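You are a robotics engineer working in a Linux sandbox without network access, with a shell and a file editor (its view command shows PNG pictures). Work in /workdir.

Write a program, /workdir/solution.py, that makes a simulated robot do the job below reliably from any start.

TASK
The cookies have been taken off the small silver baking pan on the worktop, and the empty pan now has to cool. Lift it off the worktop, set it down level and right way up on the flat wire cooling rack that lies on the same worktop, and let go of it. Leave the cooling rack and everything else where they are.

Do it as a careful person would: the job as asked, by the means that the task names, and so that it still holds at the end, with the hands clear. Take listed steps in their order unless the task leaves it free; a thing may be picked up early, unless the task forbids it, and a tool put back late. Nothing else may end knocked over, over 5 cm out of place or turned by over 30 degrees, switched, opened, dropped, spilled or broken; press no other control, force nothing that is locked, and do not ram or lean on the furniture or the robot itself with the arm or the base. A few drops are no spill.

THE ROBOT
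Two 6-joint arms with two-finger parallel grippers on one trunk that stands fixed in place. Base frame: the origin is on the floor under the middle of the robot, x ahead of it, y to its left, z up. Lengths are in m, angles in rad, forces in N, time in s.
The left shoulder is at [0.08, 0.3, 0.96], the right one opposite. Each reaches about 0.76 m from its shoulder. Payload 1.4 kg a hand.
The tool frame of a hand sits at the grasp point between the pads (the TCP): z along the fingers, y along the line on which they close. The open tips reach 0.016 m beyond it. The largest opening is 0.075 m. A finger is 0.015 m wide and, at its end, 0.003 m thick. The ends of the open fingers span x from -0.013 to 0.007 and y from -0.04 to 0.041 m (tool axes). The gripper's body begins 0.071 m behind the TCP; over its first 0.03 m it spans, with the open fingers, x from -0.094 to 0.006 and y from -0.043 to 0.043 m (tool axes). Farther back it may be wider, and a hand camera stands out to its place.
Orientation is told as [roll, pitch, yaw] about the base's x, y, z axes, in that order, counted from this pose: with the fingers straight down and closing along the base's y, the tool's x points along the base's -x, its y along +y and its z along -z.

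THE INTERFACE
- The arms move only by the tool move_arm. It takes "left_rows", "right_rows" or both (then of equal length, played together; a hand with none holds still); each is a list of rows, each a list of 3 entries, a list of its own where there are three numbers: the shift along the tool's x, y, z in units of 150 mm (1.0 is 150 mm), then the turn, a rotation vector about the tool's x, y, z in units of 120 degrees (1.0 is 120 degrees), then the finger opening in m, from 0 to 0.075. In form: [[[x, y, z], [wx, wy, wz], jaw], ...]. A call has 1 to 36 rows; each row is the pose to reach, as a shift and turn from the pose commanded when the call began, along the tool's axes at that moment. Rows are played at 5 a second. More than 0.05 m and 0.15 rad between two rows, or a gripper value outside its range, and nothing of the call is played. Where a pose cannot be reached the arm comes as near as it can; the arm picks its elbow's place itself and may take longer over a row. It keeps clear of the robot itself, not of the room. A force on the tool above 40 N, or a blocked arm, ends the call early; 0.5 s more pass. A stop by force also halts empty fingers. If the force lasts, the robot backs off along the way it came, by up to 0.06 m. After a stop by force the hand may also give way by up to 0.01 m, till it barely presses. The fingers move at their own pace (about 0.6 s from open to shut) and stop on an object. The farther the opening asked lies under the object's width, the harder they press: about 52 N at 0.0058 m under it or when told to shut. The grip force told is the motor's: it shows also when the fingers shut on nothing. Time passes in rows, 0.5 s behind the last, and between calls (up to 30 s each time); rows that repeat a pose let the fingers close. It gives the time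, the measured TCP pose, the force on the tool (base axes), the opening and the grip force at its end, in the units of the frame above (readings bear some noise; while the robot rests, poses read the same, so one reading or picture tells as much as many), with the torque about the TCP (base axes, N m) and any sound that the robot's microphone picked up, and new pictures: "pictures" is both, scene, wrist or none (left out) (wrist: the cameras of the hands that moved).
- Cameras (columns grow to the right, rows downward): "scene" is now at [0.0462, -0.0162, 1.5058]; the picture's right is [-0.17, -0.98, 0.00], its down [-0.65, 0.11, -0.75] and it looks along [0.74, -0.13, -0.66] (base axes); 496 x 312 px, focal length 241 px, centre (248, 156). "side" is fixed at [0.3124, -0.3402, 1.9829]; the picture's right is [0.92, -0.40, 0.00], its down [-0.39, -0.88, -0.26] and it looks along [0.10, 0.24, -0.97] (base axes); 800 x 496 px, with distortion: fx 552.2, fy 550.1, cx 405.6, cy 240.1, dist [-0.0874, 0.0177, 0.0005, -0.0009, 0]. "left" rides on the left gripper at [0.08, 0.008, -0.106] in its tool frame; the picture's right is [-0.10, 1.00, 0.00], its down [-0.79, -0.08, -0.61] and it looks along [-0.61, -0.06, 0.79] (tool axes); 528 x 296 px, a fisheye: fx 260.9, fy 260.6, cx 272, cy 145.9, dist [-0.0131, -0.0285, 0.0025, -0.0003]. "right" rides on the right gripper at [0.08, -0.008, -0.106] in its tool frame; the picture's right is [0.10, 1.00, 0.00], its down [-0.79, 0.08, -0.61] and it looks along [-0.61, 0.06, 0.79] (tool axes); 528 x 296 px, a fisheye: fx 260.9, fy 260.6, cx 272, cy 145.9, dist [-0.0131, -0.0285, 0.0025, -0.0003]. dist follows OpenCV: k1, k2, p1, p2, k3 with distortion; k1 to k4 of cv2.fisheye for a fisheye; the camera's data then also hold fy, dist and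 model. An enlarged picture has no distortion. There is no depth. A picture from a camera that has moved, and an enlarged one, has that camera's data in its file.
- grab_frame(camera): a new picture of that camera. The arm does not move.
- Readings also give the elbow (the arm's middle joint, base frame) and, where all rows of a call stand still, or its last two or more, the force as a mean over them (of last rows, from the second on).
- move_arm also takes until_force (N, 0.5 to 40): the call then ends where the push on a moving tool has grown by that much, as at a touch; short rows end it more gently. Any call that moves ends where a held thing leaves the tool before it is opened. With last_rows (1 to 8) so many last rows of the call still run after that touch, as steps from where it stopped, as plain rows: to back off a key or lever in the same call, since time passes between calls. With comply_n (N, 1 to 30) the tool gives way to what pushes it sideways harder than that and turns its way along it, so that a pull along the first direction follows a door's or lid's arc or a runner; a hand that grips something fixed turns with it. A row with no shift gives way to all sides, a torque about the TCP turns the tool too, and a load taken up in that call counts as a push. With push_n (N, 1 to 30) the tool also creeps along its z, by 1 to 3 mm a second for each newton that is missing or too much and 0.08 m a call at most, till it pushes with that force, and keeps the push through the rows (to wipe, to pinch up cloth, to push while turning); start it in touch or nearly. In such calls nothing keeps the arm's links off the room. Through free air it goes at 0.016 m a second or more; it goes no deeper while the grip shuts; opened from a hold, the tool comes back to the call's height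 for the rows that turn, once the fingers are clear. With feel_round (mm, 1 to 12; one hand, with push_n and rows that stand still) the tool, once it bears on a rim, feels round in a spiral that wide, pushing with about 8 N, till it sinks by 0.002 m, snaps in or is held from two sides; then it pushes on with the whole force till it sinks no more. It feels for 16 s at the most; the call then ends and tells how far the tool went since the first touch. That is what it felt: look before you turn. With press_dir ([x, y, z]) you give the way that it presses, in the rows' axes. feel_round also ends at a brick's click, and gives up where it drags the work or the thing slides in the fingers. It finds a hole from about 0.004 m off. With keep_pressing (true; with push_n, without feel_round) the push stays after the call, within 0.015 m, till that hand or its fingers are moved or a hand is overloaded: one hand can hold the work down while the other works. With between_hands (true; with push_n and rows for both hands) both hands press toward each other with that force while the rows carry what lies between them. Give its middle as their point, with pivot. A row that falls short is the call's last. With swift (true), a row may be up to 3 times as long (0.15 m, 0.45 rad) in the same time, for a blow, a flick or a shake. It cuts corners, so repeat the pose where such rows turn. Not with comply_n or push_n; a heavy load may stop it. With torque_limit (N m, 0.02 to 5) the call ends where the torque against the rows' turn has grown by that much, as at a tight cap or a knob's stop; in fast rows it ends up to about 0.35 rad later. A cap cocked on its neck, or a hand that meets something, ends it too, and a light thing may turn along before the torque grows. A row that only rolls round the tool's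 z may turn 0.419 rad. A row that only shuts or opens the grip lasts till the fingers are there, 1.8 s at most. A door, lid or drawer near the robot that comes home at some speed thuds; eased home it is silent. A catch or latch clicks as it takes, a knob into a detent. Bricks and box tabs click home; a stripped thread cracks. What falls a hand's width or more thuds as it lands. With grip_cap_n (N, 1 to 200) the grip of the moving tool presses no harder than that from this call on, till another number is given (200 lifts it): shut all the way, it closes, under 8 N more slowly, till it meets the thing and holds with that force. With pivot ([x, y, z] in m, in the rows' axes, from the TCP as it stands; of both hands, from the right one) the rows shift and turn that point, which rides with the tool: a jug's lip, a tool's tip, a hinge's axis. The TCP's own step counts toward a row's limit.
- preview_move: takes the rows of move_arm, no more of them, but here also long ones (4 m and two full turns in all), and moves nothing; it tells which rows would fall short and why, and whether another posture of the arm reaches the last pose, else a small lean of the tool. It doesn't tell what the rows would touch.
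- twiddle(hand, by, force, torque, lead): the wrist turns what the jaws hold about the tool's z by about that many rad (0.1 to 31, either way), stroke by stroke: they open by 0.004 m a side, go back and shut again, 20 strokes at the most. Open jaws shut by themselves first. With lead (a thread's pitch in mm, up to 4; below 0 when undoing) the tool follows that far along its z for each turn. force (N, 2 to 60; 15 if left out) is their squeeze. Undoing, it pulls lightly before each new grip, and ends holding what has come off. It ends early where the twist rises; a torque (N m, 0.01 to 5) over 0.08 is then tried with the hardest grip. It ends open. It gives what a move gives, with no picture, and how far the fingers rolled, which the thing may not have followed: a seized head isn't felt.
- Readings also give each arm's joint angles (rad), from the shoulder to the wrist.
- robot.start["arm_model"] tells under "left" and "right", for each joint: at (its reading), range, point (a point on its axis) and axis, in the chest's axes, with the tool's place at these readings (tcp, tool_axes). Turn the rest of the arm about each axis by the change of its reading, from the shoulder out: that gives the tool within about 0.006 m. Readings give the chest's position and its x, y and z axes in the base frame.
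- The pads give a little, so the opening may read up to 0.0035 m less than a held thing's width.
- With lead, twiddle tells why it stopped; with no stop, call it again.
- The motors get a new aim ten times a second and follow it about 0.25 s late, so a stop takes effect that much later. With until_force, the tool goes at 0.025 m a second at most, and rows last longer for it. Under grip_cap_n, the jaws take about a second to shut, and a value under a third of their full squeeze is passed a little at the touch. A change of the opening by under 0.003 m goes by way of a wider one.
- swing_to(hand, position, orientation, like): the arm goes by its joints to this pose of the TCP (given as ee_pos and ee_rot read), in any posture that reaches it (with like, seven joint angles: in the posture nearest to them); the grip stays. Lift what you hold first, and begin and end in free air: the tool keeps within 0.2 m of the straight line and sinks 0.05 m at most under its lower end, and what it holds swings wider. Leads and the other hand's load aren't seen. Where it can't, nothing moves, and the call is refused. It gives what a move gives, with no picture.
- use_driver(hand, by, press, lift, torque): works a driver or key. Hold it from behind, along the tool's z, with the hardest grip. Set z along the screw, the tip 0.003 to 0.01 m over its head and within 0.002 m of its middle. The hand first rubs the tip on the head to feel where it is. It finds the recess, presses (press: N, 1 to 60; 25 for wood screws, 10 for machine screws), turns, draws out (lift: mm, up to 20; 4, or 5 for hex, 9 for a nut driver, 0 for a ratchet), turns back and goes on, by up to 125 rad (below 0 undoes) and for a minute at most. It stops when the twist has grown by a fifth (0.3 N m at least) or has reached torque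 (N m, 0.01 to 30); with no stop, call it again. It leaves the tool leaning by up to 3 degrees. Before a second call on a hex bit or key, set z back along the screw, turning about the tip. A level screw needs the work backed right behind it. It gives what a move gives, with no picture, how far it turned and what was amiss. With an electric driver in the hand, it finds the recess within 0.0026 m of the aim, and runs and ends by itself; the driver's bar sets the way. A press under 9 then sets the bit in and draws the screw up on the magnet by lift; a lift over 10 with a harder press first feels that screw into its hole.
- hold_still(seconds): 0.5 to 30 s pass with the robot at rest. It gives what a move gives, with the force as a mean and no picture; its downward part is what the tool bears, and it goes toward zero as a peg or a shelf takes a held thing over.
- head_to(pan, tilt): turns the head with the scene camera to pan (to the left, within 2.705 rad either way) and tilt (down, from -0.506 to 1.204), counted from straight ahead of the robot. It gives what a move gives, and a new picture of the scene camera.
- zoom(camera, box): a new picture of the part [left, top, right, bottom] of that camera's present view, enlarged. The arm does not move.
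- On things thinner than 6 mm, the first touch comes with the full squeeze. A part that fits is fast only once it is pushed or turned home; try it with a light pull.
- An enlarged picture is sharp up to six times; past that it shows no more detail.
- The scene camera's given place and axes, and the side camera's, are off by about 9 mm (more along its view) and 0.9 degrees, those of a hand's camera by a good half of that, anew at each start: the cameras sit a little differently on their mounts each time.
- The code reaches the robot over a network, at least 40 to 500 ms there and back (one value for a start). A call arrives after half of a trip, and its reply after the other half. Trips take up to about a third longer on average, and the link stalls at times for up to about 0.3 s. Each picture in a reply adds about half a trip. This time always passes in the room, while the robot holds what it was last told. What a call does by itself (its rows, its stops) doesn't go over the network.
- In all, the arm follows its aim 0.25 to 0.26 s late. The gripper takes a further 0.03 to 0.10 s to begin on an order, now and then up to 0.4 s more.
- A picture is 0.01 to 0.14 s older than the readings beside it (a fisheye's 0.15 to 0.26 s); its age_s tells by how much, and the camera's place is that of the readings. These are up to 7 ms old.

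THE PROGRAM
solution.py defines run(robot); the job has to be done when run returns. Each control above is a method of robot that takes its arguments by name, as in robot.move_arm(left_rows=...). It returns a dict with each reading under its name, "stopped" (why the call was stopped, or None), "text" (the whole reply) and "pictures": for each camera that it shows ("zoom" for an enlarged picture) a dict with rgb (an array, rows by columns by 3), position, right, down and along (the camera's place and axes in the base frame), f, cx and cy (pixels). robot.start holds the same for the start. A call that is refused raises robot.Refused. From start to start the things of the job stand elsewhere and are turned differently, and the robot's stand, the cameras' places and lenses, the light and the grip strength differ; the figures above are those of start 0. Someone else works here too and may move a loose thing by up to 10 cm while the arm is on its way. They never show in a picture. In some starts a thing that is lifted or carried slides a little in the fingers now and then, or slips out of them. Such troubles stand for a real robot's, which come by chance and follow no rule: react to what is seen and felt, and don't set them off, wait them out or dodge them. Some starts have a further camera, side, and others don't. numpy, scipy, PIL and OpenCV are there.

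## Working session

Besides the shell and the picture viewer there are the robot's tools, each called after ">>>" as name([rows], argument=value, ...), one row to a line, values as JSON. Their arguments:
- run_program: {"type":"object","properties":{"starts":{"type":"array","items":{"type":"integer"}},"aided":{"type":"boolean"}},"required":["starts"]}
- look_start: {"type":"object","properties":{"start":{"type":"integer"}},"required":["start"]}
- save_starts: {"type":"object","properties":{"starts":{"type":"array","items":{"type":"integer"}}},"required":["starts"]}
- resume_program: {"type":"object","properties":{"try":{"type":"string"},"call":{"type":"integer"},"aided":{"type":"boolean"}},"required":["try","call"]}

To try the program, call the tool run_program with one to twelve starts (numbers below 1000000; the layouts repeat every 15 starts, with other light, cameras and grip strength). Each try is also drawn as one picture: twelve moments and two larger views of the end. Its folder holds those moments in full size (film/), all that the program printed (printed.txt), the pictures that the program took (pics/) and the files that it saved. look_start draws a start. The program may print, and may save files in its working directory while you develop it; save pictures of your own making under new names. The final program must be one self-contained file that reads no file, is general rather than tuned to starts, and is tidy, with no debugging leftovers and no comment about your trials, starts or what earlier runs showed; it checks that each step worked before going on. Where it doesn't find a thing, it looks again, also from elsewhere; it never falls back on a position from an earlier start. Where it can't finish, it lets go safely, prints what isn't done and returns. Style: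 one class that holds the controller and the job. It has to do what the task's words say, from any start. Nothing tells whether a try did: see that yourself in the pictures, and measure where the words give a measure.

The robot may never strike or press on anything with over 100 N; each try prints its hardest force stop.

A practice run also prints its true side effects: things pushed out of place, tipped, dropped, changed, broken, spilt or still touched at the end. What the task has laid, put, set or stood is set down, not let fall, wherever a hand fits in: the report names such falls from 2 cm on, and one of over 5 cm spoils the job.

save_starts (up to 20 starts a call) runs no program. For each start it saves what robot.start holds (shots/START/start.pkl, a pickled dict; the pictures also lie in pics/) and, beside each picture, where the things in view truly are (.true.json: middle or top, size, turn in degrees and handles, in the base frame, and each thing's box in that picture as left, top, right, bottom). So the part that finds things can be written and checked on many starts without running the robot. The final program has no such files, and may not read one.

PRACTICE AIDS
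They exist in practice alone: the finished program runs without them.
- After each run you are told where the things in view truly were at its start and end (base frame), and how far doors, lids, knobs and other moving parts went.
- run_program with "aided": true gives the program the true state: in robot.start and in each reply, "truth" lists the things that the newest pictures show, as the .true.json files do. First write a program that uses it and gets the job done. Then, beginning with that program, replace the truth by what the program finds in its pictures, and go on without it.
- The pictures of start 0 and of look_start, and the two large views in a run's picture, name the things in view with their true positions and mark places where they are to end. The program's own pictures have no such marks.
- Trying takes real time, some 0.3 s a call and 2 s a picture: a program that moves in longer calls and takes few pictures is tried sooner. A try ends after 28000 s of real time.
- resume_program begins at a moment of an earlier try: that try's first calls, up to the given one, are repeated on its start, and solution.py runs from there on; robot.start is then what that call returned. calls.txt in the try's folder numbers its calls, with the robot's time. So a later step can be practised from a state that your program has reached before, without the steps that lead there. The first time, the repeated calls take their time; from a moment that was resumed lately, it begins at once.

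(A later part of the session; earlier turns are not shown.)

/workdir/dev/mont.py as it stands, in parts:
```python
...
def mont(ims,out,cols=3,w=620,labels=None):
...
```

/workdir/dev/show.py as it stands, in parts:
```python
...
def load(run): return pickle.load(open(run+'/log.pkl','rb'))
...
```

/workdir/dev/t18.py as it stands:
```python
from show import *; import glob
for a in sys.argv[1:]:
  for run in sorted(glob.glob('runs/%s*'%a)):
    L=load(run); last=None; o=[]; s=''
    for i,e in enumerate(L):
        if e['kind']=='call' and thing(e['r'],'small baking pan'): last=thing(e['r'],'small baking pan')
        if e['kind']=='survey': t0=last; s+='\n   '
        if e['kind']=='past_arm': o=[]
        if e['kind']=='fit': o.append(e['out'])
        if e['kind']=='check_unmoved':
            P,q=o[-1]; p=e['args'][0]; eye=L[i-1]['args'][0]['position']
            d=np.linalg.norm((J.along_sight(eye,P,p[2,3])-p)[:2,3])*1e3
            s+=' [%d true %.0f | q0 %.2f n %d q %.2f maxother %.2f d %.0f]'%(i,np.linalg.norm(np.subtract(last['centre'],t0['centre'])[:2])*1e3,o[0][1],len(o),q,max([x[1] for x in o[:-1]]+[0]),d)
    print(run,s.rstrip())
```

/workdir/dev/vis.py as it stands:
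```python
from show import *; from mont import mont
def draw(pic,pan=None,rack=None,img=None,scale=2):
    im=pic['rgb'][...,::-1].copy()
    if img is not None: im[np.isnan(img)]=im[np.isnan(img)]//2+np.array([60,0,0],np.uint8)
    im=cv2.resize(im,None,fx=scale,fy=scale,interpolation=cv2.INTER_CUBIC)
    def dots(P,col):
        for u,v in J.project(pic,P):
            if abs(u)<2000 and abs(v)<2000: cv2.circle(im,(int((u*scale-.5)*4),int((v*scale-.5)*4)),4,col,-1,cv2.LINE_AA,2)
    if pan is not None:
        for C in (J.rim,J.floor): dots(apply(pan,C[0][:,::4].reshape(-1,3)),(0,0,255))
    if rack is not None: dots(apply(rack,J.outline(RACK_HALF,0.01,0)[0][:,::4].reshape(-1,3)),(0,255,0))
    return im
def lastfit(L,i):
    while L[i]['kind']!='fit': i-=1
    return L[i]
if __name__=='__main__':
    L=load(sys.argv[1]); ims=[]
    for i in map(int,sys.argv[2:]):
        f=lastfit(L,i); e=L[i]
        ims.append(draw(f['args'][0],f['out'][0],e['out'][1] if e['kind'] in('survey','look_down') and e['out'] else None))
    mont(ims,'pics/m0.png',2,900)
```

```bash
cd /workdir && sed -n 450,585p dev/main.py
```

```text
            axes.append(pose[:, :3, :3] @ axis)
            pose = pose @ frame(point, np.outer(change, axis)) @ frame(-point)
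        tool = frame(model["tcp"], Rotation.from_matrix(np.transpose(model["tool_axes"])).as_rotvec())
        return pose @ tool, np.stack(points, 1), np.stack(axes, 1)

    def solve(self, hand, goals):
        """Joint angles for tool poses, and how far they stay from the limits (negative: out of reach)."""
        low, high = self.joints(hand, "range").T
        low[2] = 0.3  # the elbow stays bent
        angles = np.tile([0, 0.5, 1.4, 0.6, np.pi / 2, 0], (len(goals), 1))
        _, points, axes = self.forward(hand, angles[:1])
        reach = goals[:, :3, 3] - points[0, 0]
        angles[:, 0] = np.arctan2(reach[:, 1], reach[:, 0]) * np.sign(axes[0, 0, 2])
        for _ in range(20):
            tools, points, axes = self.forward(hand, angles)
            shift, turn = between(tools, goals)
            error = np.hstack([shift, 0.2 * turn])
            slope = np.concatenate([np.cross(axes, tools[:, None, :3, 3] - points), 0.2 * axes], axis=2)
            step = np.linalg.solve(slope @ slope.swapaxes(1, 2) + 2e-4 * np.eye(6), slope @ error[..., None])[..., 0]
            step /= np.maximum(1, 2 * np.abs(step).max(1, keepdims=True))
            angles = np.clip(angles + step, low, high)
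        miss = np.linalg.norm(error, axis=1)
        return angles, np.where(miss < 0.002, np.minimum(angles - low, high - angles).min(1), -10 * miss)

    # ---------------------------------------------------------------- looking

    def survey(self):
        """Find pan and rack, going from one viewpoint to the next until both have been seen."""
        pan = rack = None
        for camera, places in self.viewpoints():
            self.cameras[camera] = self.now["pictures"][camera]
            views = [self.close_up(camera, (0.6, y, self.worktop), 0.28) for y in places]
            if pan is None:
                pan, pan_eye = self.find_pan(camera, views), self.cameras[camera]["position"]
            if rack is None:
                rack, rack_eye = self.find_rack(camera, views, pan), self.cameras[camera]["position"]
            if camera in HANDS:
                self.park(camera)
            if pan is not None and rack is not None:
                rest = self.resting_height(pan, rack)
                self.worktop = (pan[2, 3] - rest + rack[2, 3] - RACK_HEIGHT) / 2
                top = self.worktop + RACK_HEIGHT
                return (self.along_sight(pan_eye, pan, self.worktop + rest),
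                        levelled(self.along_sight(rack_eye, rack, top), top))
        raise RuntimeError(f"the {'pan' if pan is None else 'cooling rack'} was not found")

    def viewpoints(self):
        """Aim the head ahead and to both sides, then each hand; gives the camera and the places (y) to search."""
        for pan_angle, middle in ((0, 0), (0.45, 0.4), (-0.45, -0.4), (0, 0.1)):
            self.now = self.robot.head_to(pan=pan_angle, tilt=0.85)
            yield "scene", (middle - 0.26, middle, middle + 0.26)
        for hand, side in HANDS.items():
            lookout = frame((0.32, side * 0.4, WORKTOP + 0.32), UP * side * 0.4) @ frame(turn=(0, np.pi - 0.9, 0))
            self.travel(hand, lookout @ frame(turn=UP * side * 1.2), 0.0, "wrist")
            yield hand, (side * 0.1, side * 0.3)

    def close_up(self, camera, place, half):
        """An enlarged view of a square of the worktop: the picture, its brightness and the place shown."""
        corners = np.array(place) + half * np.array([[1, 1, 0], [1, -1, 0], [-1, 1, 0], [-1, -1, 0]])
        size = np.array(self.cameras[camera]["rgb"].shape[1::-1])
        pixels = self.project(self.cameras[camera], corners)
        low = np.clip(pixels.min(0), 0, size - 60)
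        high = np.clip(pixels.max(0), low + 60, size)
        picture = self.robot.zoom(camera=camera, box=[int(v) for v in (*low, *high)])["pictures"]["zoom"]
        return picture, self.brightness(picture), np.array(place)

    def find_pan(self, camera, views):
        height = self.worktop + RIM_HEIGHT + RACK_HEIGHT / 2
        for _, rim in sorted((self.scan(view, height, self.rate_pan) for view in views), key=lambda found: -found[0]):
            flat = frame(-UP * RIM_HEIGHT) @ rim
            tries = [(flat, 0.012, 0.045)] + [(flat @ frame(turn=turn), 0.016, 0.06) for turn in ASLANT]
            poses, qualities = self.fit_pan(self.close_up(camera, rim[:3, 3], 0.19), tries, 0.05)
            if qualities.max() > CLEAR_FIT:
                return poses[qualities.argmax()]
        return None

    def find_rack(self, camera, views, pan):
        height = self.worktop + RACK_HEIGHT
        score, rough = max((self.scan(self.without(view, pan), height, self.rate_rack) for view in views),
                           key=lambda found: found[0])
        if score < 0.04:
            return None
        view = self.without(self.close_up(camera, rough[:3, 3], 0.24), pan)
        rack, quality = self.fit(view, self.rack_model, rough, 0.01, 0.015)
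        return rack if quality > RACK_FIT else rough

    @staticmethod
    def along_sight(eye, thing, height):
        """A pose moved along the line of sight to a known height, which a picture tells poorly."""
        ray = thing[:3, 3] - eye
        return frame(ray * (height - thing[2, 3]) / ray[2]) @ thing

    def past_arm(self, thing, half):
        """An enlarged view of a thing by the head, with the working arm blanked out."""
        view = self.close_up("scene", thing[:3, 3], half)
        self.hide(view, apply(self.tool(self.hand), HULL))
        joints = self.forward(self.hand, self.angles(self.hand)[None])[1][0]
        cube = 0.04 * np.array(list(itertools.product((1, -1), repeat=3)))
        for first, second in zip(joints[1:], joints[2:]):
            self.hide(view, np.vstack([first + cube, second + cube]))
        return view

    def check_unmoved(self, pan):
        """Check by the head that nobody has shifted the pan; a hand's camera can miss a shift along the rim."""
        view = self.past_arm(pan, 0.25)
        for shift in sorted(itertools.product(0.03 * np.arange(-3, 4), repeat=2), key=np.linalg.norm):
            seen, quality = self.fit(view, self.pan_model, frame((*shift, 0)) @ pan, 0.012, 0.03)
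            if quality > CLEAR_FIT:
                seen = self.along_sight(view[0]["position"], seen, pan[2, 3])
                if np.linalg.norm(between(pan, seen)[0]) > 0.025:
                    raise RuntimeError("the pan has been moved")
                return

    def moved_rack(self, pan, rack):
        """The rack's new pose if the head clearly sees it elsewhere, past the arm and the held pan."""
        view = self.without(self.past_arm(rack, 0.3), pan)
        score, seen = self.scan(view, rack[2, 3], self.rate_rack)
        before, _ = self.scan(view, rack[2, 3], self.rate_rack, rack)
        return seen if score > max(0.015, before + 0.01) else None

    def sight(self, shift_doubt=0.004, turn_doubt=0.015, search=False):
        """Measure the pan near its last place with the hand's camera, in a second picture if need be."""
        pivot = self.wall @ frame(turn=(0, HANG_ANGLE, 0))
        for again in (False, True):
            if again:
                self.look_again()
            if self.held is None:
                guess, least = self.pan, FAIR_FIT
                tries = [(guess, shift_doubt, turn_doubt)]
                if search or again:  # it may have been pushed, or the readings are far off
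                    ways = np.vstack([pivot[:3, :3].T, -pivot[:3, :3].T])
                    tries += [(guess @ frame(0.025 * way), 0.018, 0.05) for way in ways]
            else:  # it may have slid down the fingers and swung about the rim
                guess, least = self.tool(self.hand) @ self.held, WEAK_FIT
                tries = [(guess @ self.hinge(-sink), *HELD_DOUBT) for sink in (0, -0.08, 0.08, 0.16, 0.24, 0.32)]
            poses, qualities = self.fit_pan(self.hand_view(self.hand), tries, 0.03, pivot)
```

```bash
cd /workdir && python dev/t18.py 027 028; cat dev/show.py; cat dev/look.py; cat dev/brief.py
```

```text
runs/027_start1026 
    [65 true 0 | q0 0.61 n 1 q 0.61 maxother 0.00 d 1] [99 true 0 | q0 0.60 n 1 q 0.60 maxother 0.00 d 2]
runs/027_start1027 
    [86 true 56 | q0 0.22 n 3 q 0.63 maxother 0.22 d 55]
    [150 true 0 | q0 0.49 n 1 q 0.49 maxother 0.00 d 4] [188 true 6 | q0 0.60 n 1 q 0.60 maxother 0.00 d 6]
    [560 true 0 | q0 0.64 n 1 q 0.64 maxother 0.00 d 1] [602 true 1 | q0 0.66 n 1 q 0.66 maxother 0.00 d 2]
runs/027_start1028 
    [70 true 55 | q0 0.23 n 3 q 0.59 maxother 0.23 d 51]
    [222 true 0 | q0 0.00 n 49 q 0.19 maxother 0.37 d 145]
    [292 true 0 | q0 0.63 n 1 q 0.63 maxother 0.00 d 0] [334 true 3 | q0 0.58 n 1 q 0.58 maxother 0.00 d 3]
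    [730 true 6 | q0 0.60 n 1 q 0.60 maxother 0.00 d 6]
    [815 true 0 | q0 0.61 n 1 q 0.61 maxother 0.00 d 1]
    [896 true 0 | q0 0.59 n 1 q 0.59 maxother 0.00 d 1] [938 true 5 | q0 0.63 n 1 q 0.63 maxother 0.00 d 5]
runs/027_start1029 
    [94 true 60 | q0 0.23 n 3 q 0.53 maxother 0.23 d 53]
    [158 true 0 | q0 0.63 n 1 q 0.63 maxother 0.00 d 1] [200 true 7 | q0 0.63 n 1 q 0.63 maxother 0.00 d 7]
    [605 true 0 | q0 0.56 n 1 q 0.56 maxother 0.00 d 2] [639 true 1 | q0 0.54 n 1 q 0.54 maxother 0.00 d 4]
runs/027_start1030 
    [86 true 54 | q0 0.19 n 3 q 0.63 maxother 0.20 d 55]
    [150 true 0 | q0 0.65 n 1 q 0.65 maxother 0.00 d 1] [188 true 3 | q0 0.63 n 1 q 0.63 maxother 0.00 d 4]
    [636 true 0 | q0 0.63 n 1 q 0.63 maxother 0.00 d 0] [674 true 3 | q0 0.62 n 1 q 0.62 maxother 0.00 d 3]
runs/027_start1032 
    [66 true 0 | q0 0.60 n 1 q 0.60 maxother 0.00 d 0] [108 true 7 | q0 0.59 n 1 q 0.59 maxother 0.00 d 8]
runs/027_start1035 
    [147 true 0 | q0 0.36 n 49 q 0.14 maxother 0.36 d 138] [193 true 9 | q0 0.61 n 1 q 0.61 maxother 0.00 d 11]
    [558 true 0 | q0 0.61 n 1 q 0.61 maxother 0.00 d 1] [596 true 5 | q0 0.61 n 1 q 0.61 maxother 0.00 d 6]
    [852 true 0 | q0 0.61 n 1 q 0.61 maxother 0.00 d 1] [910 true 3 | q0 0.63 n 1 q 0.63 maxother 0.00 d 4]
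runs/028_start1028 
    [144 true 53 | q0 0.00 n 49 q 0.21 maxother 0.33 d 141] [182 true 53 | q0 0.44 n 1 q 0.44 maxother 0.00 d 2]
    [372 true 0 | q0 0.64 n 1 q 0.64 maxother 0.00 d 2] [402 true 2 | q0 0.66 n 1 q 0.66 maxother 0.00 d 1]
    [723 true 0 | q0 0.58 n 1 q 0.58 maxother 0.00 d 1] [769 true 5 | q0 0.61 n 1 q 0.61 maxother 0.00 d 6]
runs/028_start1036 
    [66 true 0 | q0 0.67 n 1 q 0.67 maxother 0.00 d 0] [112 true 2 | q0 0.67 n 1 q 0.67 maxother 0.00 d 2]
runs/028_start1037 
    [92 true 51 | q0 0.23 n 2 q 0.61 maxother 0.23 d 51]
    [160 true 0 | q0 0.64 n 1 q 0.64 maxother 0.00 d 1] [198 true 4 | q0 0.64 n 1 q 0.64 maxother 0.00 d 4]
runs/028_start1038 
    [62 true 0 | q0 0.64 n 1 q 0.64 maxother 0.00 d 1] [104 true 3 | q0 0.63 n 1 q 0.63 maxother 0.00 d 1]
    [500 true 0 | q0 0.00 n 49 q 0.26 maxother 0.26 d 134] [550 true 5 | q0 0.00 n 3 q 0.48 maxother 0.00 d 28]
    [627 true 0 | q0 0.65 n 1 q 0.65 maxother 0.00 d 1] [665 true 3 | q0 0.66 n 1 q 0.66 maxother 0.00 d 3]
    [1065 true 0 | q0 0.62 n 1 q 0.62 maxother 0.00 d 1] [1099 true 6 | q0 0.61 n 1 q 0.61 maxother 0.00 d 7]
    [1346 true 0 | q0 0.59 n 1 q 0.59 maxother 0.00 d 2] [1380 true 1 | q0 0.60 n 1 q 0.60 maxother 0.00 d 1]
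runs/028_start1039 
    [74 true 31 | q0 0.65 n 1 q 0.65 maxother 0.00 d 29]
    [138 true 0 | q0 0.63 n 1 q 0.63 maxother 0.00 d 1] [168 true 1 | q0 0.63 n 1 q 0.63 maxother 0.00 d 0]
runs/028_start1040 
    [62 true 0 | q0 0.61 n 1 q 0.61 maxother 0.00 d 1] [104 true 4 | q0 0.65 n 1 q 0.65 maxother 0.00 d 4]
import sys,pickle,numpy as np
sys.path.insert(0,'dev')
from main import *
np.set_printoptions(precision=1,suppress=True,linewidth=220)
def thing(r,name):
    t=r.get('truth') or []
    if isinstance(t,dict): t=t['things']
    for o in t:
        if o['name']==name: return dict(o,centre=o.get('centre',o.get('top')))
def load(run): return pickle.load(open(run+'/log.pkl','rb'))
J=PanToRack.__new__(PanToRack); J.rim=J.outline(RIM_HALF,RIM_CORNER,RIM_HEIGHT); J.floor=J.outline(FLOOR_HALF,FLOOR_CORNER,FLOOR_HEIGHT); J.border=J.outline(RACK_HALF-0.002,0.018,-0.002); J.pan_model=[(J.rim,WIRE),(J.floor,CREASE)]; J.rack_model=[(J.border,LAST_WIRE)]; J.random=np.random.default_rng(0)
def qual(s,sides):
    rim,fl=s[:len(sides)],s[len(sides):]; sh=np.isfinite(rim)
    each=[rim[sh&(sides==k)].mean() for k in range(4) if (sh&(sides==k)).sum()>=3]
    return rim[sh].mean(),(min(each) if each else 0),(np.nanmean(fl) if np.isfinite(fl).any() else 0),sh.sum()
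def show(run,only=None):
    L=load(run); last=None; q=None; js=[]
    for i,e in enumerate(L):
        k=e['kind']
        if k=='call':
            r=e['r']
            if e['name']=='grab_frame': last=e
            if e['name']=='move_arm':
                last=e; h='left' if 'left_rows' in e['kw'] else 'right'
                if r['stopped']: print(i,'STOPPED',e['stack'][1:],r['stopped'])
                if ('let_go' in e['stack']) and (only is None or 'let_go' in only): print(i,e['stack'][2],np.array(r[h+'_ee_pos'])*1e3,'F',r[h+'_force'],'gap',r[h+'_finger_gap'])
        elif k=='refused': print(i,'REFUSED',e['stack'],e['err'])
        elif k=='judge': js.append((e['out'],qual(*e['args']))); q0=q; q=js[-1][1]
        elif k=='sight':
            q=max(js,key=lambda x:x[0])[1] if js else q; js.clear()
            if only is not None and not set(only)&set(last['stack']): continue
            r=last['r']; h=e['hand']; t=thing(r,'small baking pan'); f=e['fingers']; P=e['pan']
            if e.get('slant') is not None and e['held'] is not None and 'pinch' not in last['stack']: P=P@np.linalg.inv(e['slant'])
            c=apply(P,np.array([[0,0,0.0125]]))[0]; W=P@e['wall']; low=apply(P,J.floor[0][:,0])[:,2].min()-0.0015
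            s='%3d %-8s a%3.0f out%5.1f al%5.1f bk%5.1f q %.2f %.2f %.2f n%2d nose%5.1f roll%5.1f low%4.0f gap%4.1f gf%3.0f Fz%3.0f'%(i,[x for x in last['stack'] if x not in('run','transfer')][0][:8],np.degrees(f[0]),*(np.array(f[1:])*1e3),*q,-np.degrees(W[2,0]),np.degrees(W[2,1]),(low-0.91)*1e3,r[h+'_finger_gap']*1e3,r[h+'_grip_force'],r[h+'_force'][2])
            if t: s+=' | err %s yaw%3.0f tilt %s foot%4.0f'%(((c-t['centre'])*1e3).round(),(np.degrees(heading(P))-t['yaw']+90)%180-90,t['tilt'],(t['foot_top_z'][0]-0.91)*1e3)
            print(s)
        elif k=='survey' and e['out']:
            js.clear(); p,r=e['out']; print(i,'survey pan',p[:3,3]*1e3,'%.0f tilt %.1f'%(np.degrees(heading(p)),np.degrees(tilt(p))),'q %.2f %.2f %.2f %d'%q0,'rack',r[:2,3]*1e3,'q %.2f %.2f'%q[:2],'%.0f'%np.degrees(heading(r)),'cpu %.1f'%e['cpu'],'scans',np.array([x['out'][0] for x in L[max(0,i-16):i] if x['kind']=='scan'])*100)
        elif k=='room_on_rack': print('   room %.0f'%(e['out']*1e3))
        elif k=='choose_grip':
            print(i,'grip',e['hand'],e['wall'][:2,3]*1e3,'lean %.0f'%np.degrees(np.arccos(-e['twist'][2,2])),'cpu %.1f'%e['cpu'])
        elif k=='moved_rack':
            print(i,'moved_rack',np.array([x['out'][0] for x in L[i-2:i]])*100,(L[i-2]['out'][1][:2,3]-e['args'][1][:2,3])*1e3,'%.0f'%((np.degrees(heading(L[i-2]['out'][1])-heading(e['args'][1]))+90)%180-90),'MOVED' if e['out'] is not None else '')
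        elif k=='carry' and e['out'] is not None:
            rel=np.linalg.inv(e['rack'])@e['out']; print(i,'carried to',rel[:2,3]*1e3,'%.0f'%np.degrees(heading(rel)))
if __name__=='__main__': show(sys.argv[1],sys.argv[2:] or None)
from vis import *
L=load(sys.argv[1]); ims=[]
for i in map(int,sys.argv[2:]):
    e=L[i]; f=lastfit(L,i); ims.append(draw(f['args'][0],e['pan']))
mont(ims,'pics/m0.png',2,800)
from show import *; import glob
def brief(run):
    L=load(run); js=[]; last=None; q=None; Q=[]; feet=[]; fing=[]; n=0
    def flush():
        if Q:
            a=np.array(Q); s='   wrist q min %.2f %.2f %.2f'%tuple(a[:,:3].min(0))
            if fing: f=np.array(fing); s+=' | held a %.0f..%.0f bk %.0f..%.0f al %.0f gf %.0f looks %d'%(f[:,0].min(),f[:,0].max(),f[:,3].min(),f[:,3].max(),np.abs(f[:,2]).max(),gf,len(f))
            if feet: s+=' | carry foot %d..%d tilt<=%d; last foot %d'%(min(f[0] for f in feet),max(f[0] for f in feet),max(f[1] for f in feet),lastfoot)
            print(s)
        Q.clear(); feet.clear(); fing.clear()
    print(run)
    for i,e in enumerate(L):
        k=e['kind']
        if k=='call' and e['name'] in('move_arm','grab_frame'):
            last=e
            if e['r']['stopped']: print('  ',i,'STOPPED',e['stack'][2:],e['r']['stopped'])
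        elif k=='refused': print('  ',i,'REFUSED',e['stack'],e['err'])
        elif k=='judge':
            js.append((e['out'],qual(*e['args']))); q0=q; q=js[-1][1]
        elif k=='sight':
            q=max(js,key=lambda x:x[0])[1] if js else q; js.clear(); Q.append(q); t=thing(last['r'],'small baking pan')
            if e['held'] is not None:
                fing.append(np.array(e['fingers'])*[57.3,1e3,1e3,1e3]); gf=last['r'][e['hand']+'_grip_force']
                if len(fing)>1 and fing[-1][0]-fing[-2][0]>4 and 'lift' not in last['stack']: print('  ',i,'SLIDE a %.0f -> %.0f'%(fing[-2][0],fing[-1][0]),'foot',t and t['foot_top_z'][0])
                if t: lastfoot=round((t['foot_top_z'][0]-0.91)*1e3)
                if t and 'carry' in last['stack']: feet.append((lastfoot,t['tilt']))
        elif k=='survey' and e['out']:
            js.clear(); flush(); p,r=e['out']; rel=np.linalg.inv(r)@p
            print('  ',i,'survey pan',(p[:3,3]*1e3).round(),'rel',(rel[:2,3]*1e3).round(),'%.0f tilt %.1f'%(np.degrees(heading(rel)),np.degrees(tilt(p))),'q %.2f %.2f | %.2f %.2f'%(*q0[:2],*q[:2]),end=' ')
        elif k=='room_on_rack': print('room %.0f'%(e['out']*1e3))
        elif k=='choose_grip': print('   grip',e['hand'],'long' if abs(e['wall'][1,3])>.05 else 'short','lean %.0f'%np.degrees(np.arccos(-e['twist'][2,2])))
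        elif k=='moved_rack':
            sc=np.array([x['out'][0] for x in L[i-2:i]])*100
            if e['out'] is not None or sc[0]-sc[1]>0.4: print('  ',i,'moved_rack',sc,(L[i-2]['out'][1][:2,3]-e['args'][1][:2,3])*1e3,'MOVED' if e['out'] is not None else '')
    flush()
for a in sys.argv[1:]:
    for run in sorted(glob.glob('runs/%s*'%a)): brief(run)
```

```bash
cd /workdir && cat dev/vis.py; python dev/brief.py 028_start1028 028_start1038; python dev/show.py runs/028_start1028 | head -60
```

```text
from show import *; from mont import mont
def draw(pic,pan=None,rack=None,img=None,scale=2):
    im=pic['rgb'][...,::-1].copy()
    if img is not None: im[np.isnan(img)]=im[np.isnan(img)]//2+np.array([60,0,0],np.uint8)
    im=cv2.resize(im,None,fx=scale,fy=scale,interpolation=cv2.INTER_CUBIC)
    def dots(P,col):
        for u,v in J.project(pic,P):
            if abs(u)<2000 and abs(v)<2000: cv2.circle(im,(int((u*scale-.5)*4),int((v*scale-.5)*4)),4,col,-1,cv2.LINE_AA,2)
    if pan is not None:
        for C in (J.rim,J.floor): dots(apply(pan,C[0][:,::4].reshape(-1,3)),(0,0,255))
    if rack is not None: dots(apply(rack,J.outline(RACK_HALF,0.01,0)[0][:,::4].reshape(-1,3)),(0,255,0))
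    return im
def lastfit(L,i):
    while L[i]['kind']!='fit': i-=1
    return L[i]
if __name__=='__main__':
    L=load(sys.argv[1]); ims=[]
    for i in map(int,sys.argv[2:]):
        f=lastfit(L,i); e=L[i]
        ims.append(draw(f['args'][0],f['out'][0],e['out'][1] if e['kind'] in('survey','look_down') and e['out'] else None))
    mont(ims,'pics/m0.png',2,900)
runs/028_start1028
   27 survey pan [568. -90. 892.] rel [ -29. -332.] 82 tilt 1.4 q 0.63 0.51 | 0.53 0.48 room -338
   grip right long lean 0
   wrist q min 0.46 0.19 0.19 | held a 40..57 bk -11..-2 al 25 gf 60 looks 7 | carry foot 39..45 tilt<=1; last foot -2
   337 survey pan [542.  18. 902.] rel [ -55. -225.] 78 tilt 5.3 q 0.66 0.52 | 0.53 0.45 room -inf
   grip left long lean 15
   wrist q min 0.50 0.34 0.20 | held a 38..39 bk -14..-6 al 2 gf 60 looks 16 | carry foot 28..41 tilt<=4; last foot 19
   688 survey pan [604. 246. 908.] rel [8. 5.] 134 tilt 0.7 q 0.59 0.43 | 0.52 0.43 room -23
   grip left short lean 7
   wrist q min 0.38 0.28 0.24 | held a 38..47 bk -7..1 al 3 gf 60 looks 15 | carry foot 24..35 tilt<=4; last foot 18
   1034 survey pan [603. 238. 910.] rel [ 7. -3.] 2 tilt 1.5 q 0.54 0.51 | 0.53 0.48 room 24
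runs/028_start1038
   27 survey pan [ 556. -173.  902.] rel [ -49. -310.] 64 tilt 0.4 q 0.62 0.52 | 0.54 0.40 room -328
   grip left long lean 0
   wrist q min 0.21 0.07 0.05 | held a 39..69 bk -34..2 al 4 gf 59 looks 11
   381 survey pan [ 536. -180.  900.] rel [ -72. -318.] 64 tilt 0.6 q 0.65 0.54 | 0.57 0.49 room -336
   grip right long lean 7
   wrist q min 0.53 0.43 0.30
   580 survey pan [ 542. -181.  900.] rel [ -66. -318.] 64 tilt 0.5 q 0.66 0.57 | 0.57 0.48 room -337
   grip left long lean 15
   wrist q min 0.41 0.27 0.26 | held a 39..46 bk -4..2 al 3 gf 59 looks 21 | carry foot 33..50 tilt<=4; last foot 18
   1026 survey pan [615. 134. 919.] rel [ 4. -3.] 132 tilt 1.5 q 0.55 0.42 | 0.57 0.51 room -22
   grip left short lean 0
   wrist q min 0.45 0.32 0.22 | held a 37..41 bk -13..-5 al 7 gf 59 looks 11 | carry foot 21..35 tilt<=3; last foot 18
   1307 survey pan [621. 128. 920.] rel [12. -8.] 171 tilt 1.1 q 0.58 0.52 | 0.57 0.51 room 9
   grip left short lean 7
   wrist q min 0.54 0.33 0.27 | held a 37..43 bk -10..-6 al 1 gf 59 looks 8 | carry foot 37..54 tilt<=2; last foot 18
   1544 survey pan [615. 135. 920.] rel [ 5. -1.] -1 tilt 1.3 q 0.57 0.51 | 0.57 0.48 room 29
27 survey pan [568.1 -90.3 892. ] 83 tilt 1.4 q 0.63 0.51 0.33 36 rack [596.2 241.5] q 0.53 0.48 0 cpu 3.1 scans [ 4.1 22.7 26.7]
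   room -338
29 grip right [ 0.  97.8] lean 0 cpu 1.3
 45 approach a 33 out -3.2 al 11.4 bk 94.4 q 0.62 0.54 0.30 n20 nose  3.2 roll -4.6 low   8 gap75.0 gf  0 Fz -3 | err [-0. 11. 21.] yaw -2 tilt 0 foot   0
 49 approach a 36 out -4.4 al  1.6 bk 68.6 q 0.58 0.53 0.40 n18 nose  3.7 roll -4.5 low   7 gap75.0 gf  0 Fz  1 | err [ -9. -36.  21.] yaw -2 tilt 0 foot   0
 53 approach a 38 out -4.0 al -2.1 bk 48.7 q 0.49 0.32 0.31 n19 nose  3.5 roll -4.8 low   6 gap50.1 gf  0 Fz  2 | err [-12. -37.  20.] yaw -3 tilt 0 foot   0
 57 approach a 37 out -2.8 al -1.8 bk 28.3 q 0.46 0.26 0.30 n18 nose  3.5 roll -4.2 low   2 gap30.0 gf  0 Fz -2 | err [-13. -41.  15.] yaw -2 tilt 0 foot   0
148 pinch    a 37 out -1.1 al -1.2 bk 22.2 q 0.46 0.29 0.27 n18 nose  4.0 roll -4.4 low   4 gap22.1 gf  0 Fz  1 | err [-12. -42.  18.] yaw -2 tilt 0 foot   0
152 pinch    a 37 out  0.7 al  0.8 bk 15.2 q 0.46 0.19 0.28 n17 nose  4.1 roll -4.7 low   3 gap22.1 gf  0 Fz  2 | err [-11. -40.  18.] yaw -2 tilt 0 foot   0
172 pinch    a 40 out  1.9 al 22.7 bk-12.4 q 0.52 0.50 0.34 n17 nose  1.1 roll -5.4 low  16 gap22.1 gf  0 Fz  1 | err [-20. -16.  29.] yaw -1 tilt 0 foot   0
176 pinch    a 40 out  1.6 al 22.8 bk-11.6 q 0.51 0.47 0.26 n13 nose  1.1 roll -5.2 low  16 gap 7.6 gf 60 Fz  2 | err [-18. -15.  28.] yaw -2 tilt 0 foot   0
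196 lift     a 40 out  1.8 al 23.4 bk-10.4 q 0.54 0.53 0.28 n13 nose  0.1 roll  0.6 low  29 gap 7.6 gf 60 Fz -2 | err [-18. -11.  28.] yaw -1 tilt 1 foot   0
211 lift     a 46 out  2.2 al 23.3 bk-10.6 q 0.52 0.41 0.25 n13 nose -6.4 roll  2.3 low  33 gap 7.8 gf 60 Fz -4 | err [-18. -11.  29.] yaw -1 tilt 7 foot  -3
225 lift     a 57 out  1.7 al 24.1 bk -8.8 q 0.54 0.55 0.19 n12 nose-10.4 roll  0.2 low  32 gap 7.6 gf 60 Fz -1 | err [-20.  -9.  29.] yaw -0 tilt 11 foot  -3
239 lift     a 57 out  1.4 al 23.9 bk -5.7 q 0.51 0.51 0.30 n12 nose  0.9 roll  0.8 low  60 gap 7.6 gf 61 Fz -2 | err [-22. -13.  28.] yaw -1 tilt 2 foot  29
245 moved_rack [25.9 25.9] [-5.  1.] -0 
259 carry    a 57 out  1.2 al 25.0 bk -2.4 q 0.58 0.59 0.24 n12 nose  1.4 roll -0.5 low  70 gap 7.6 gf 60 Fz -3 | err [-20. -11.  25.] yaw -1 tilt 1 foot  45
274 carry    a 57 out  1.0 al 25.3 bk -3.6 q 0.61 0.60 0.23 n12 nose  1.2 roll -0.3 low  66 gap 7.6 gf 60 Fz -4 | err [-21. -10.  26.] yaw -0 tilt 1 foot  39
277 let_go [422.2 -15.5 988.5] F [-2.2, -3.1, -2.9] gap 0.0076
278 let_go [421.9 -15.3 983.8] F [-1.5, -4.8, -5.0] gap 0.0076
279 let_go [421.1 -14.9 980.3] F [-2.3, -3.6, -2.4] gap 0.0076
280 let_go [421.6 -14.  978.1] F [-1.0, -2.4, -1.5] gap 0.0076
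281 let_go [422.6 -12.8 976.7] F [-0.2, 1.0, -0.4] gap 0.0076
282 let_go [423.8 -11.4 973.7] F [-0.1, -0.2, -0.6] gap 0.0076
283 let_go [424.1 -10.9 971.3] F [-0.6, 0.5, 0.0] gap 0.0076
284 let_go [424.6 -10.1 967.8] F [-0.8, 0.9, 0.5] gap 0.0076
285 let_go [425.1  -9.3 964.4] F [-1.1, 0.6, 0.2] gap 0.0076
286 let_go [425.6  -8.7 961.6] F [-1.2, 0.0, 0.7] gap 0.0076
287 let_go [426.   -8.1 958.8] F [-1.5, -1.0, 2.1] gap 0.0076
288 let_go [427.3  -6.9 956.7] F [-1.2, 0.0, 2.1] gap 0.0076
289 let_go [428.4  -5.4 954.3] F [-0.8, 0.6, 3.1] gap 0.0076
290 let_go [429.4  -4.8 953. ] F [-1.0, -0.8, 4.8] gap 0.0076
291 let_go [430.4  -5.1 952.3] F [-1.6, 0.4, 5.7] gap 0.0076
306 let_go   a 57 out  1.1 al 25.3 bk -3.9 q 0.56 0.56 0.27 n12 nose  1.6 roll -6.7 low  17 gap 7.6 gf 60 Fz  5 | err [-21. -11.  21.] yaw -1 tilt 5 foot  -2
308 let_go [430.   -6.4 947.9] F [-1.1, 0.3, 2.5] gap 0.0179
309 let_go [416.2  -9.9 947.3] F [2.5, 4.5, 1.4] gap 0.0199
310 let_go [386.2  -6.8 960.3] F [0.3, -0.4, -2.3] gap 0.03
311 let_go [352.7   1.8 993.2] F [0.5, -0.6, -2.6] gap 0.0501
337 survey pan [542.4  17.6 902. ] 78 tilt 5.3 q 0.66 0.52 0.32 36 rack [596.7 243. ] q 0.53 0.45 0 cpu 3.1 scans [ 3.5 20.6 24.8]
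   room -inf
339 grip left [ 0.  97.8] lean 15 cpu 1.4
355 approach a 34 out -9.0 al-13.7 bk106.5 q 0.63 0.56 0.34 n20 nose  0.4 roll -2.4 low  13 gap75.0 gf  0 Fz -2 | err [ 1. -8.  7.] yaw -2 tilt 5 foot  -2
359 approach a 37 out -4.8 al  1.1 bk 70.3 q 0.65 0.56 0.32 n18 nose  0.4 roll -2.3 low  12 gap75.0 gf  0 Fz -0 | err [ 1. -6.  7.] yaw -1 tilt 5 foot  -2
363 approach a 38 out -2.2 al  2.3 bk 49.8 q 0.65 0.55 0.31 n19 nose  0.6 roll -2.1 low  11 gap50.1 gf  0 Fz  3 | err [ 2. -5.  6.] yaw -1 tilt 5 foot  -2
367 approach a 36 out  2.1 al -0.2 bk 26.5 q 0.65 0.57 0.30 n19 nose  0.8 roll -2.3 low  10 gap30.0 gf  0 Fz  0 | err [ 2. -5.  5.] yaw -1 tilt 5 foot  -2
376 pinch    a 38 out -3.4 al  2.0 bk 21.1 q 0.64 0.65 0.39 n17 nose  0.8 roll -2.6 low  10 gap22.1 gf  0 Fz  1 | err [ 3. -5.  5.] yaw -1 tilt 5 foot  -2
380 pinch    a 37 out  0.1 al -0.9 bk 10.7 q 0.63 0.53 0.32 n19 nose  1.0 roll -2.9 low  10 gap22.1 gf  0 Fz  1 | err [ 2. -4.  6.] yaw -1 tilt 5 foot  -2
384 pinch    a 37 out  1.7 al -1.0 bk  0.6 q 0.64 0.55 0.31 n20 nose  1.1 roll -3.0 low  10 gap22.1 gf  0 Fz  1 | err [ 1. -4.  6.] yaw -0 tilt 5 foot  -2
388 pinch    a 37 out  1.9 al -2.6 bk -3.0 q 0.63 0.52 0.30 n14 nose  0.9 roll -3.1 low   9 gap16.0 gf  0 Fz -1 | err [ 1. -6.  6.] yaw -0 tilt 5 foot  -2
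392 pinch    a 36 out  3.0 al -2.4 bk -8.3 q 0.64 0.55 0.31 n14 nose  1.0 roll -3.2 low   9 gap16.0 gf  0 Fz  0 | err [ 1. -6.  6.] yaw -0 tilt 5 foot  -2
396 pinch    a 37 out  0.2 al  0.4 bk -7.5 q 0.63 0.55 0.31 n14 nose  1.3 roll -3.4 low   9 gap 7.0 gf 60 Fz -0 | err [ 2. -6.  6.] yaw  0 tilt 5 foot  -2
416 lift     a 38 out  0.5 al  0.5 bk -5.7 q 0.66 0.65 0.36 n20 nose -1.0 roll -2.0 low  17 gap 7.3 gf 60 Fz -0 | err [ 2. -8.  6.] yaw -1 tilt 3 foot   9
431 lift     a 38 out  0.1 al  0.2 bk -7.5 q 0.60 0.45 0.29 n14 nose -0.8 roll  1.3 low  25 gap 7.0 gf 60 Fz -3 | err [  3. -10.   7.] yaw  0 tilt 1 foot  18
445 lift     a 38 out -0.6 al -0.4 bk-12.8 q 0.61 0.50 0.33 n14 nose  0.1 roll  3.7 low  39 gap 6.7 gf 60 Fz -5 | err [ -2. -11.  10.] yaw  0 tilt 5 foot  23
451 moved_rack [14.6 14.6] [-1.  3.] -0 
465 carry    a 39 out -0.0 al -1.2 bk-13.0 q 0.62 0.50 0.33 n14 nose  0.4 roll  0.3 low  43 gap 6.7 gf 60 Fz -3 | err [-0. -9. 10.] yaw  1 tilt 2 foot  28
480 carry    a 38 out  0.1 al -0.3 bk-11.5 q 0.63 0.54 0.33 n14 nose  1.3 roll -0.0 low  43 gap 6.7 gf 60 Fz -3 | err [ 1. -7.  9.] yaw  1 tilt 3 foot  30
495 carry    a 39 out  0.0 al -0.2 bk-11.5 q 0.64 0.62 0.33 n14 nose  2.1 roll  0.5 low  52 gap 6.7 gf 61 Fz -3 | err [ 1. -7.  7.] yaw  1 tilt 4 foot  39
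510 carry    a 39 out  1.2 al  0.5 bk-11.2 q 0.62 0.53 0.28 n14 nose  0.7 roll -0.4 low  46 gap 6.7 gf 60 Fz -3 | err [ 3. -5.  7.] yaw  1 tilt 3 foot  35
525 carry    a 38 out  0.4 al  0.8 bk-10.3 q 0.58 0.50 0.25 n14 nose  1.6 roll  0.1 low  44 gap 6.7 gf 60 Fz -4 | err [ 3. -4.  5.] yaw  2 tilt 4 foot  34
```

```bash
cd /workdir && cat > dev/t20.py <<'E'
from vis import *
def view_of(L,i):
    # rebuild masked view for the check_unmoved at i
    j=i
    while L[j]['kind']!='past_arm': j-=1
    return L[j]['out']
ims=[]
for run,i in (('028_start1028',144),('028_start1028',182),('028_start1038',500),('028_start1038',550),('027_start1035',147),('027_start1028',222)):
    L=load('runs/'+run); v=view_of(L,i); e=L[i]
    ims.append(draw(v[0],e['args'][0],img=v[1]))
mont(ims,'pics/m0.png',2,800)
E
python dev/t20.py; python dev/show.py runs/028_start1038 | head -40
```

```text
27 survey pan [ 556.  -172.6  902. ] 63 tilt 0.4 q 0.62 0.52 0.36 36 rack [609.5 136.6] q 0.54 0.40 -1 cpu 2.7 scans [ 1.2 27.9 28.2]
   room -328
29 grip left [ 0.  97.8] lean 0 cpu 1.4
 45 approach a 36 out-13.3 al-16.5 bk 98.9 q 0.62 0.52 0.32 n21 nose  1.2 roll  3.2 low   5 gap75.0 gf  0 Fz -1 | err [ -2. -13.  13.] yaw  0 tilt 0 foot   0
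 49 approach a 37 out-10.2 al -0.8 bk 67.8 q 0.62 0.56 0.34 n20 nose  1.5 roll  2.9 low   7 gap75.0 gf  0 Fz  2 | err [-7. -8. 15.] yaw  1 tilt 0 foot   0
 53 approach a 37 out -1.8 al  4.1 bk 43.5 q 0.67 0.63 0.34 n19 nose  1.9 roll  2.9 low   5 gap50.0 gf  0 Fz  2 | err [-8. -6. 14.] yaw  1 tilt 0 foot   0
 57 approach a 36 out  1.7 al  2.2 bk 32.0 q 0.66 0.56 0.35 n19 nose  2.3 roll  2.7 low   4 gap30.0 gf  0 Fz  2 | err [-5. -7. 12.] yaw  2 tilt 0 foot   0
 66 pinch    a 36 out  4.3 al -0.4 bk 22.5 q 0.69 0.60 0.34 n15 nose  2.3 roll  2.9 low   4 gap22.1 gf  0 Fz -1 | err [-5. -7. 12.] yaw  1 tilt 0 foot   0
 70 pinch    a 38 out -2.7 al -1.3 bk 15.9 q 0.65 0.59 0.34 n19 nose  2.1 roll  2.6 low   5 gap22.1 gf  0 Fz  0 | err [-5. -8. 13.] yaw  1 tilt 0 foot   0
 74 pinch    a 37 out  0.2 al  0.0 bk  7.3 q 0.65 0.59 0.34 n19 nose  2.3 roll  2.7 low   4 gap22.1 gf  0 Fz  0 | err [-6. -7. 12.] yaw  1 tilt 0 foot   0
 78 pinch    a 37 out -2.3 al  1.5 bk  3.2 q 0.65 0.55 0.34 n16 nose  2.6 roll  2.3 low   5 gap16.0 gf  0 Fz  0 | err [-7. -7. 13.] yaw  1 tilt 0 foot   0
 82 pinch    a 37 out -1.4 al  2.3 bk -2.7 q 0.66 0.57 0.33 n15 nose  2.4 roll  2.6 low   5 gap16.0 gf  0 Fz  2 | err [-7. -5. 13.] yaw  1 tilt 0 foot   0
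 86 pinch    a 37 out -0.8 al  2.6 bk -3.9 q 0.66 0.61 0.35 n13 nose  2.3 roll  2.7 low   4 gap16.0 gf  0 Fz  3 | err [-6. -5. 13.] yaw  1 tilt 0 foot   0
 90 pinch    a 38 out -1.1 al  3.2 bk -5.1 q 0.66 0.63 0.35 n13 nose  2.0 roll  2.6 low   5 gap16.0 gf  0 Fz  3 | err [-6. -3. 13.] yaw  1 tilt 0 foot   0
 94 pinch    a 37 out -2.0 al  2.5 bk -6.6 q 0.64 0.57 0.36 n14 nose  1.9 roll  2.6 low   5 gap16.0 gf  0 Fz  2 | err [-7. -3. 13.] yaw  1 tilt 0 foot   0
 98 pinch    a 38 out -2.5 al  1.4 bk -7.9 q 0.64 0.57 0.37 n14 nose  1.9 roll  2.7 low   6 gap 7.3 gf 59 Fz  4 | err [-8. -3. 14.] yaw  1 tilt 0 foot   0
118 lift     a 39 out -2.1 al  2.0 bk -6.7 q 0.67 0.60 0.35 n13 nose  0.2 roll  0.1 low  14 gap 7.3 gf 59 Fz  1 | err [-10.  -7.  15.] yaw  1 tilt 0 foot   0
133 lift     a 39 out -1.1 al  2.8 bk -3.2 q 0.65 0.59 0.35 n13 nose -2.8 roll -1.4 low  16 gap 7.8 gf 59 Fz -2 | err [-12.  -4.  19.] yaw  1 tilt 2 foot  -1
147 lift     a 47 out -0.7 al  3.0 bk -2.9 q 0.68 0.60 0.38 n13 nose -8.2 roll -0.5 low  17 gap 7.8 gf 59 Fz -4 | err [-11.  -3.  20.] yaw  2 tilt 7 foot  -2
161 lift     a 65 out  0.2 al  3.9 bk -0.9 q 0.72 0.66 0.38 n13 nose-14.5 roll -0.1 low  19 gap 7.3 gf 59 Fz  0 | err [-12.  -2.  20.] yaw  1 tilt 14 foot  -4
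163 let_go [ 419.6 -138.2  993.4] F [2.2, -3.8, -0.8] gap 0.0073
164 let_go [ 420.1 -137.7  993.1] F [-1.6, 2.1, -1.5] gap 0.0073
165 let_go [ 420.1 -136.9  995.5] F [-1.8, 4.5, -2.5] gap 0.0071
166 let_go [ 420.8 -137.4  996. ] F [-4.1, 6.3, -1.2] gap 0.0071
181 let_go   a 65 out -0.2 al  3.5 bk  1.5 q 0.73 0.65 0.38 n13 nose-15.7 roll  0.0 low  16 gap 7.1 gf 59 Fz -1 | err [-9. -2. 17.] yaw  1 tilt 15 foot  -4
183 let_go [ 420.9 -137.5  995.9] F [-0.4, 1.6, 1.4] gap 0.0071
198 let_go   a 65 out -0.4 al  3.5 bk  1.6 q 0.73 0.66 0.40 n13 nose-15.6 roll  0.1 low  16 gap 7.1 gf 59 Fz  2 | err [-9. -2. 17.] yaw  1 tilt 15 foot  -4
200 let_go [ 421.2 -138.7  993. ] F [-0.8, -1.0, 2.2] gap 0.0073
201 let_go [ 421.9 -139.4  990.1] F [-0.4, -1.5, 1.9] gap 0.0073
202 let_go [ 422.  -139.9  986. ] F [-1.0, 0.0, 2.4] gap 0.0073
203 let_go [ 422.  -140.2  981.6] F [-1.6, 0.4, 2.6] gap 0.0073
204 let_go [ 422.1 -140.5  976.5] F [-0.5, -1.2, 2.5] gap 0.0076
205 let_go [ 421.8 -140.5  969.7] F [-0.2, 0.1, 0.8] gap 0.0076
206 let_go [ 421.3 -139.7  963.3] F [-1.5, -0.2, 0.7] gap 0.0078
207 let_go [ 421.  -139.6  956.7] F [-1.1, 0.3, 1.1] gap 0.0078
208 let_go [ 420.9 -139.5  950.8] F [-0.4, -0.3, 1.5] gap 0.0078
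209 let_go [ 420.8 -139.8  948.2] F [-1.4, -0.3, 2.7] gap 0.0078
210 let_go [ 421.8 -141.1  947.8] F [-2.0, 3.5, 3.6] gap 0.0078
211 let_go [ 423.1 -142.2  947.5] F [-1.9, 0.2, 4.6] gap 0.0078
240 let_go   a 66 out 35.5 al  2.9 bk-31.2 q 0.22 0.08 0.05 n10 nose-15.6 roll  0.1 low  16 gap 7.8 gf 59 Fz  4 | err [-18.   2.  39.] yaw -1 tilt 0 foot   0Traceback (most recent call last):
  File "/workdir/dev/show.py", line 47, in <module>
    if __name__=='__main__': show(sys.argv[1],sys.argv[2:] or None)
                             ~~~~^^^^^^^^^^^^^^^^^^^^^^^^^^^^^^^^^^
  File "/workdir/dev/show.py", line 37, in show
    print(s)
    ~~~~~^^^
BrokenPipeError: [Errno 32] Broken pipe
```

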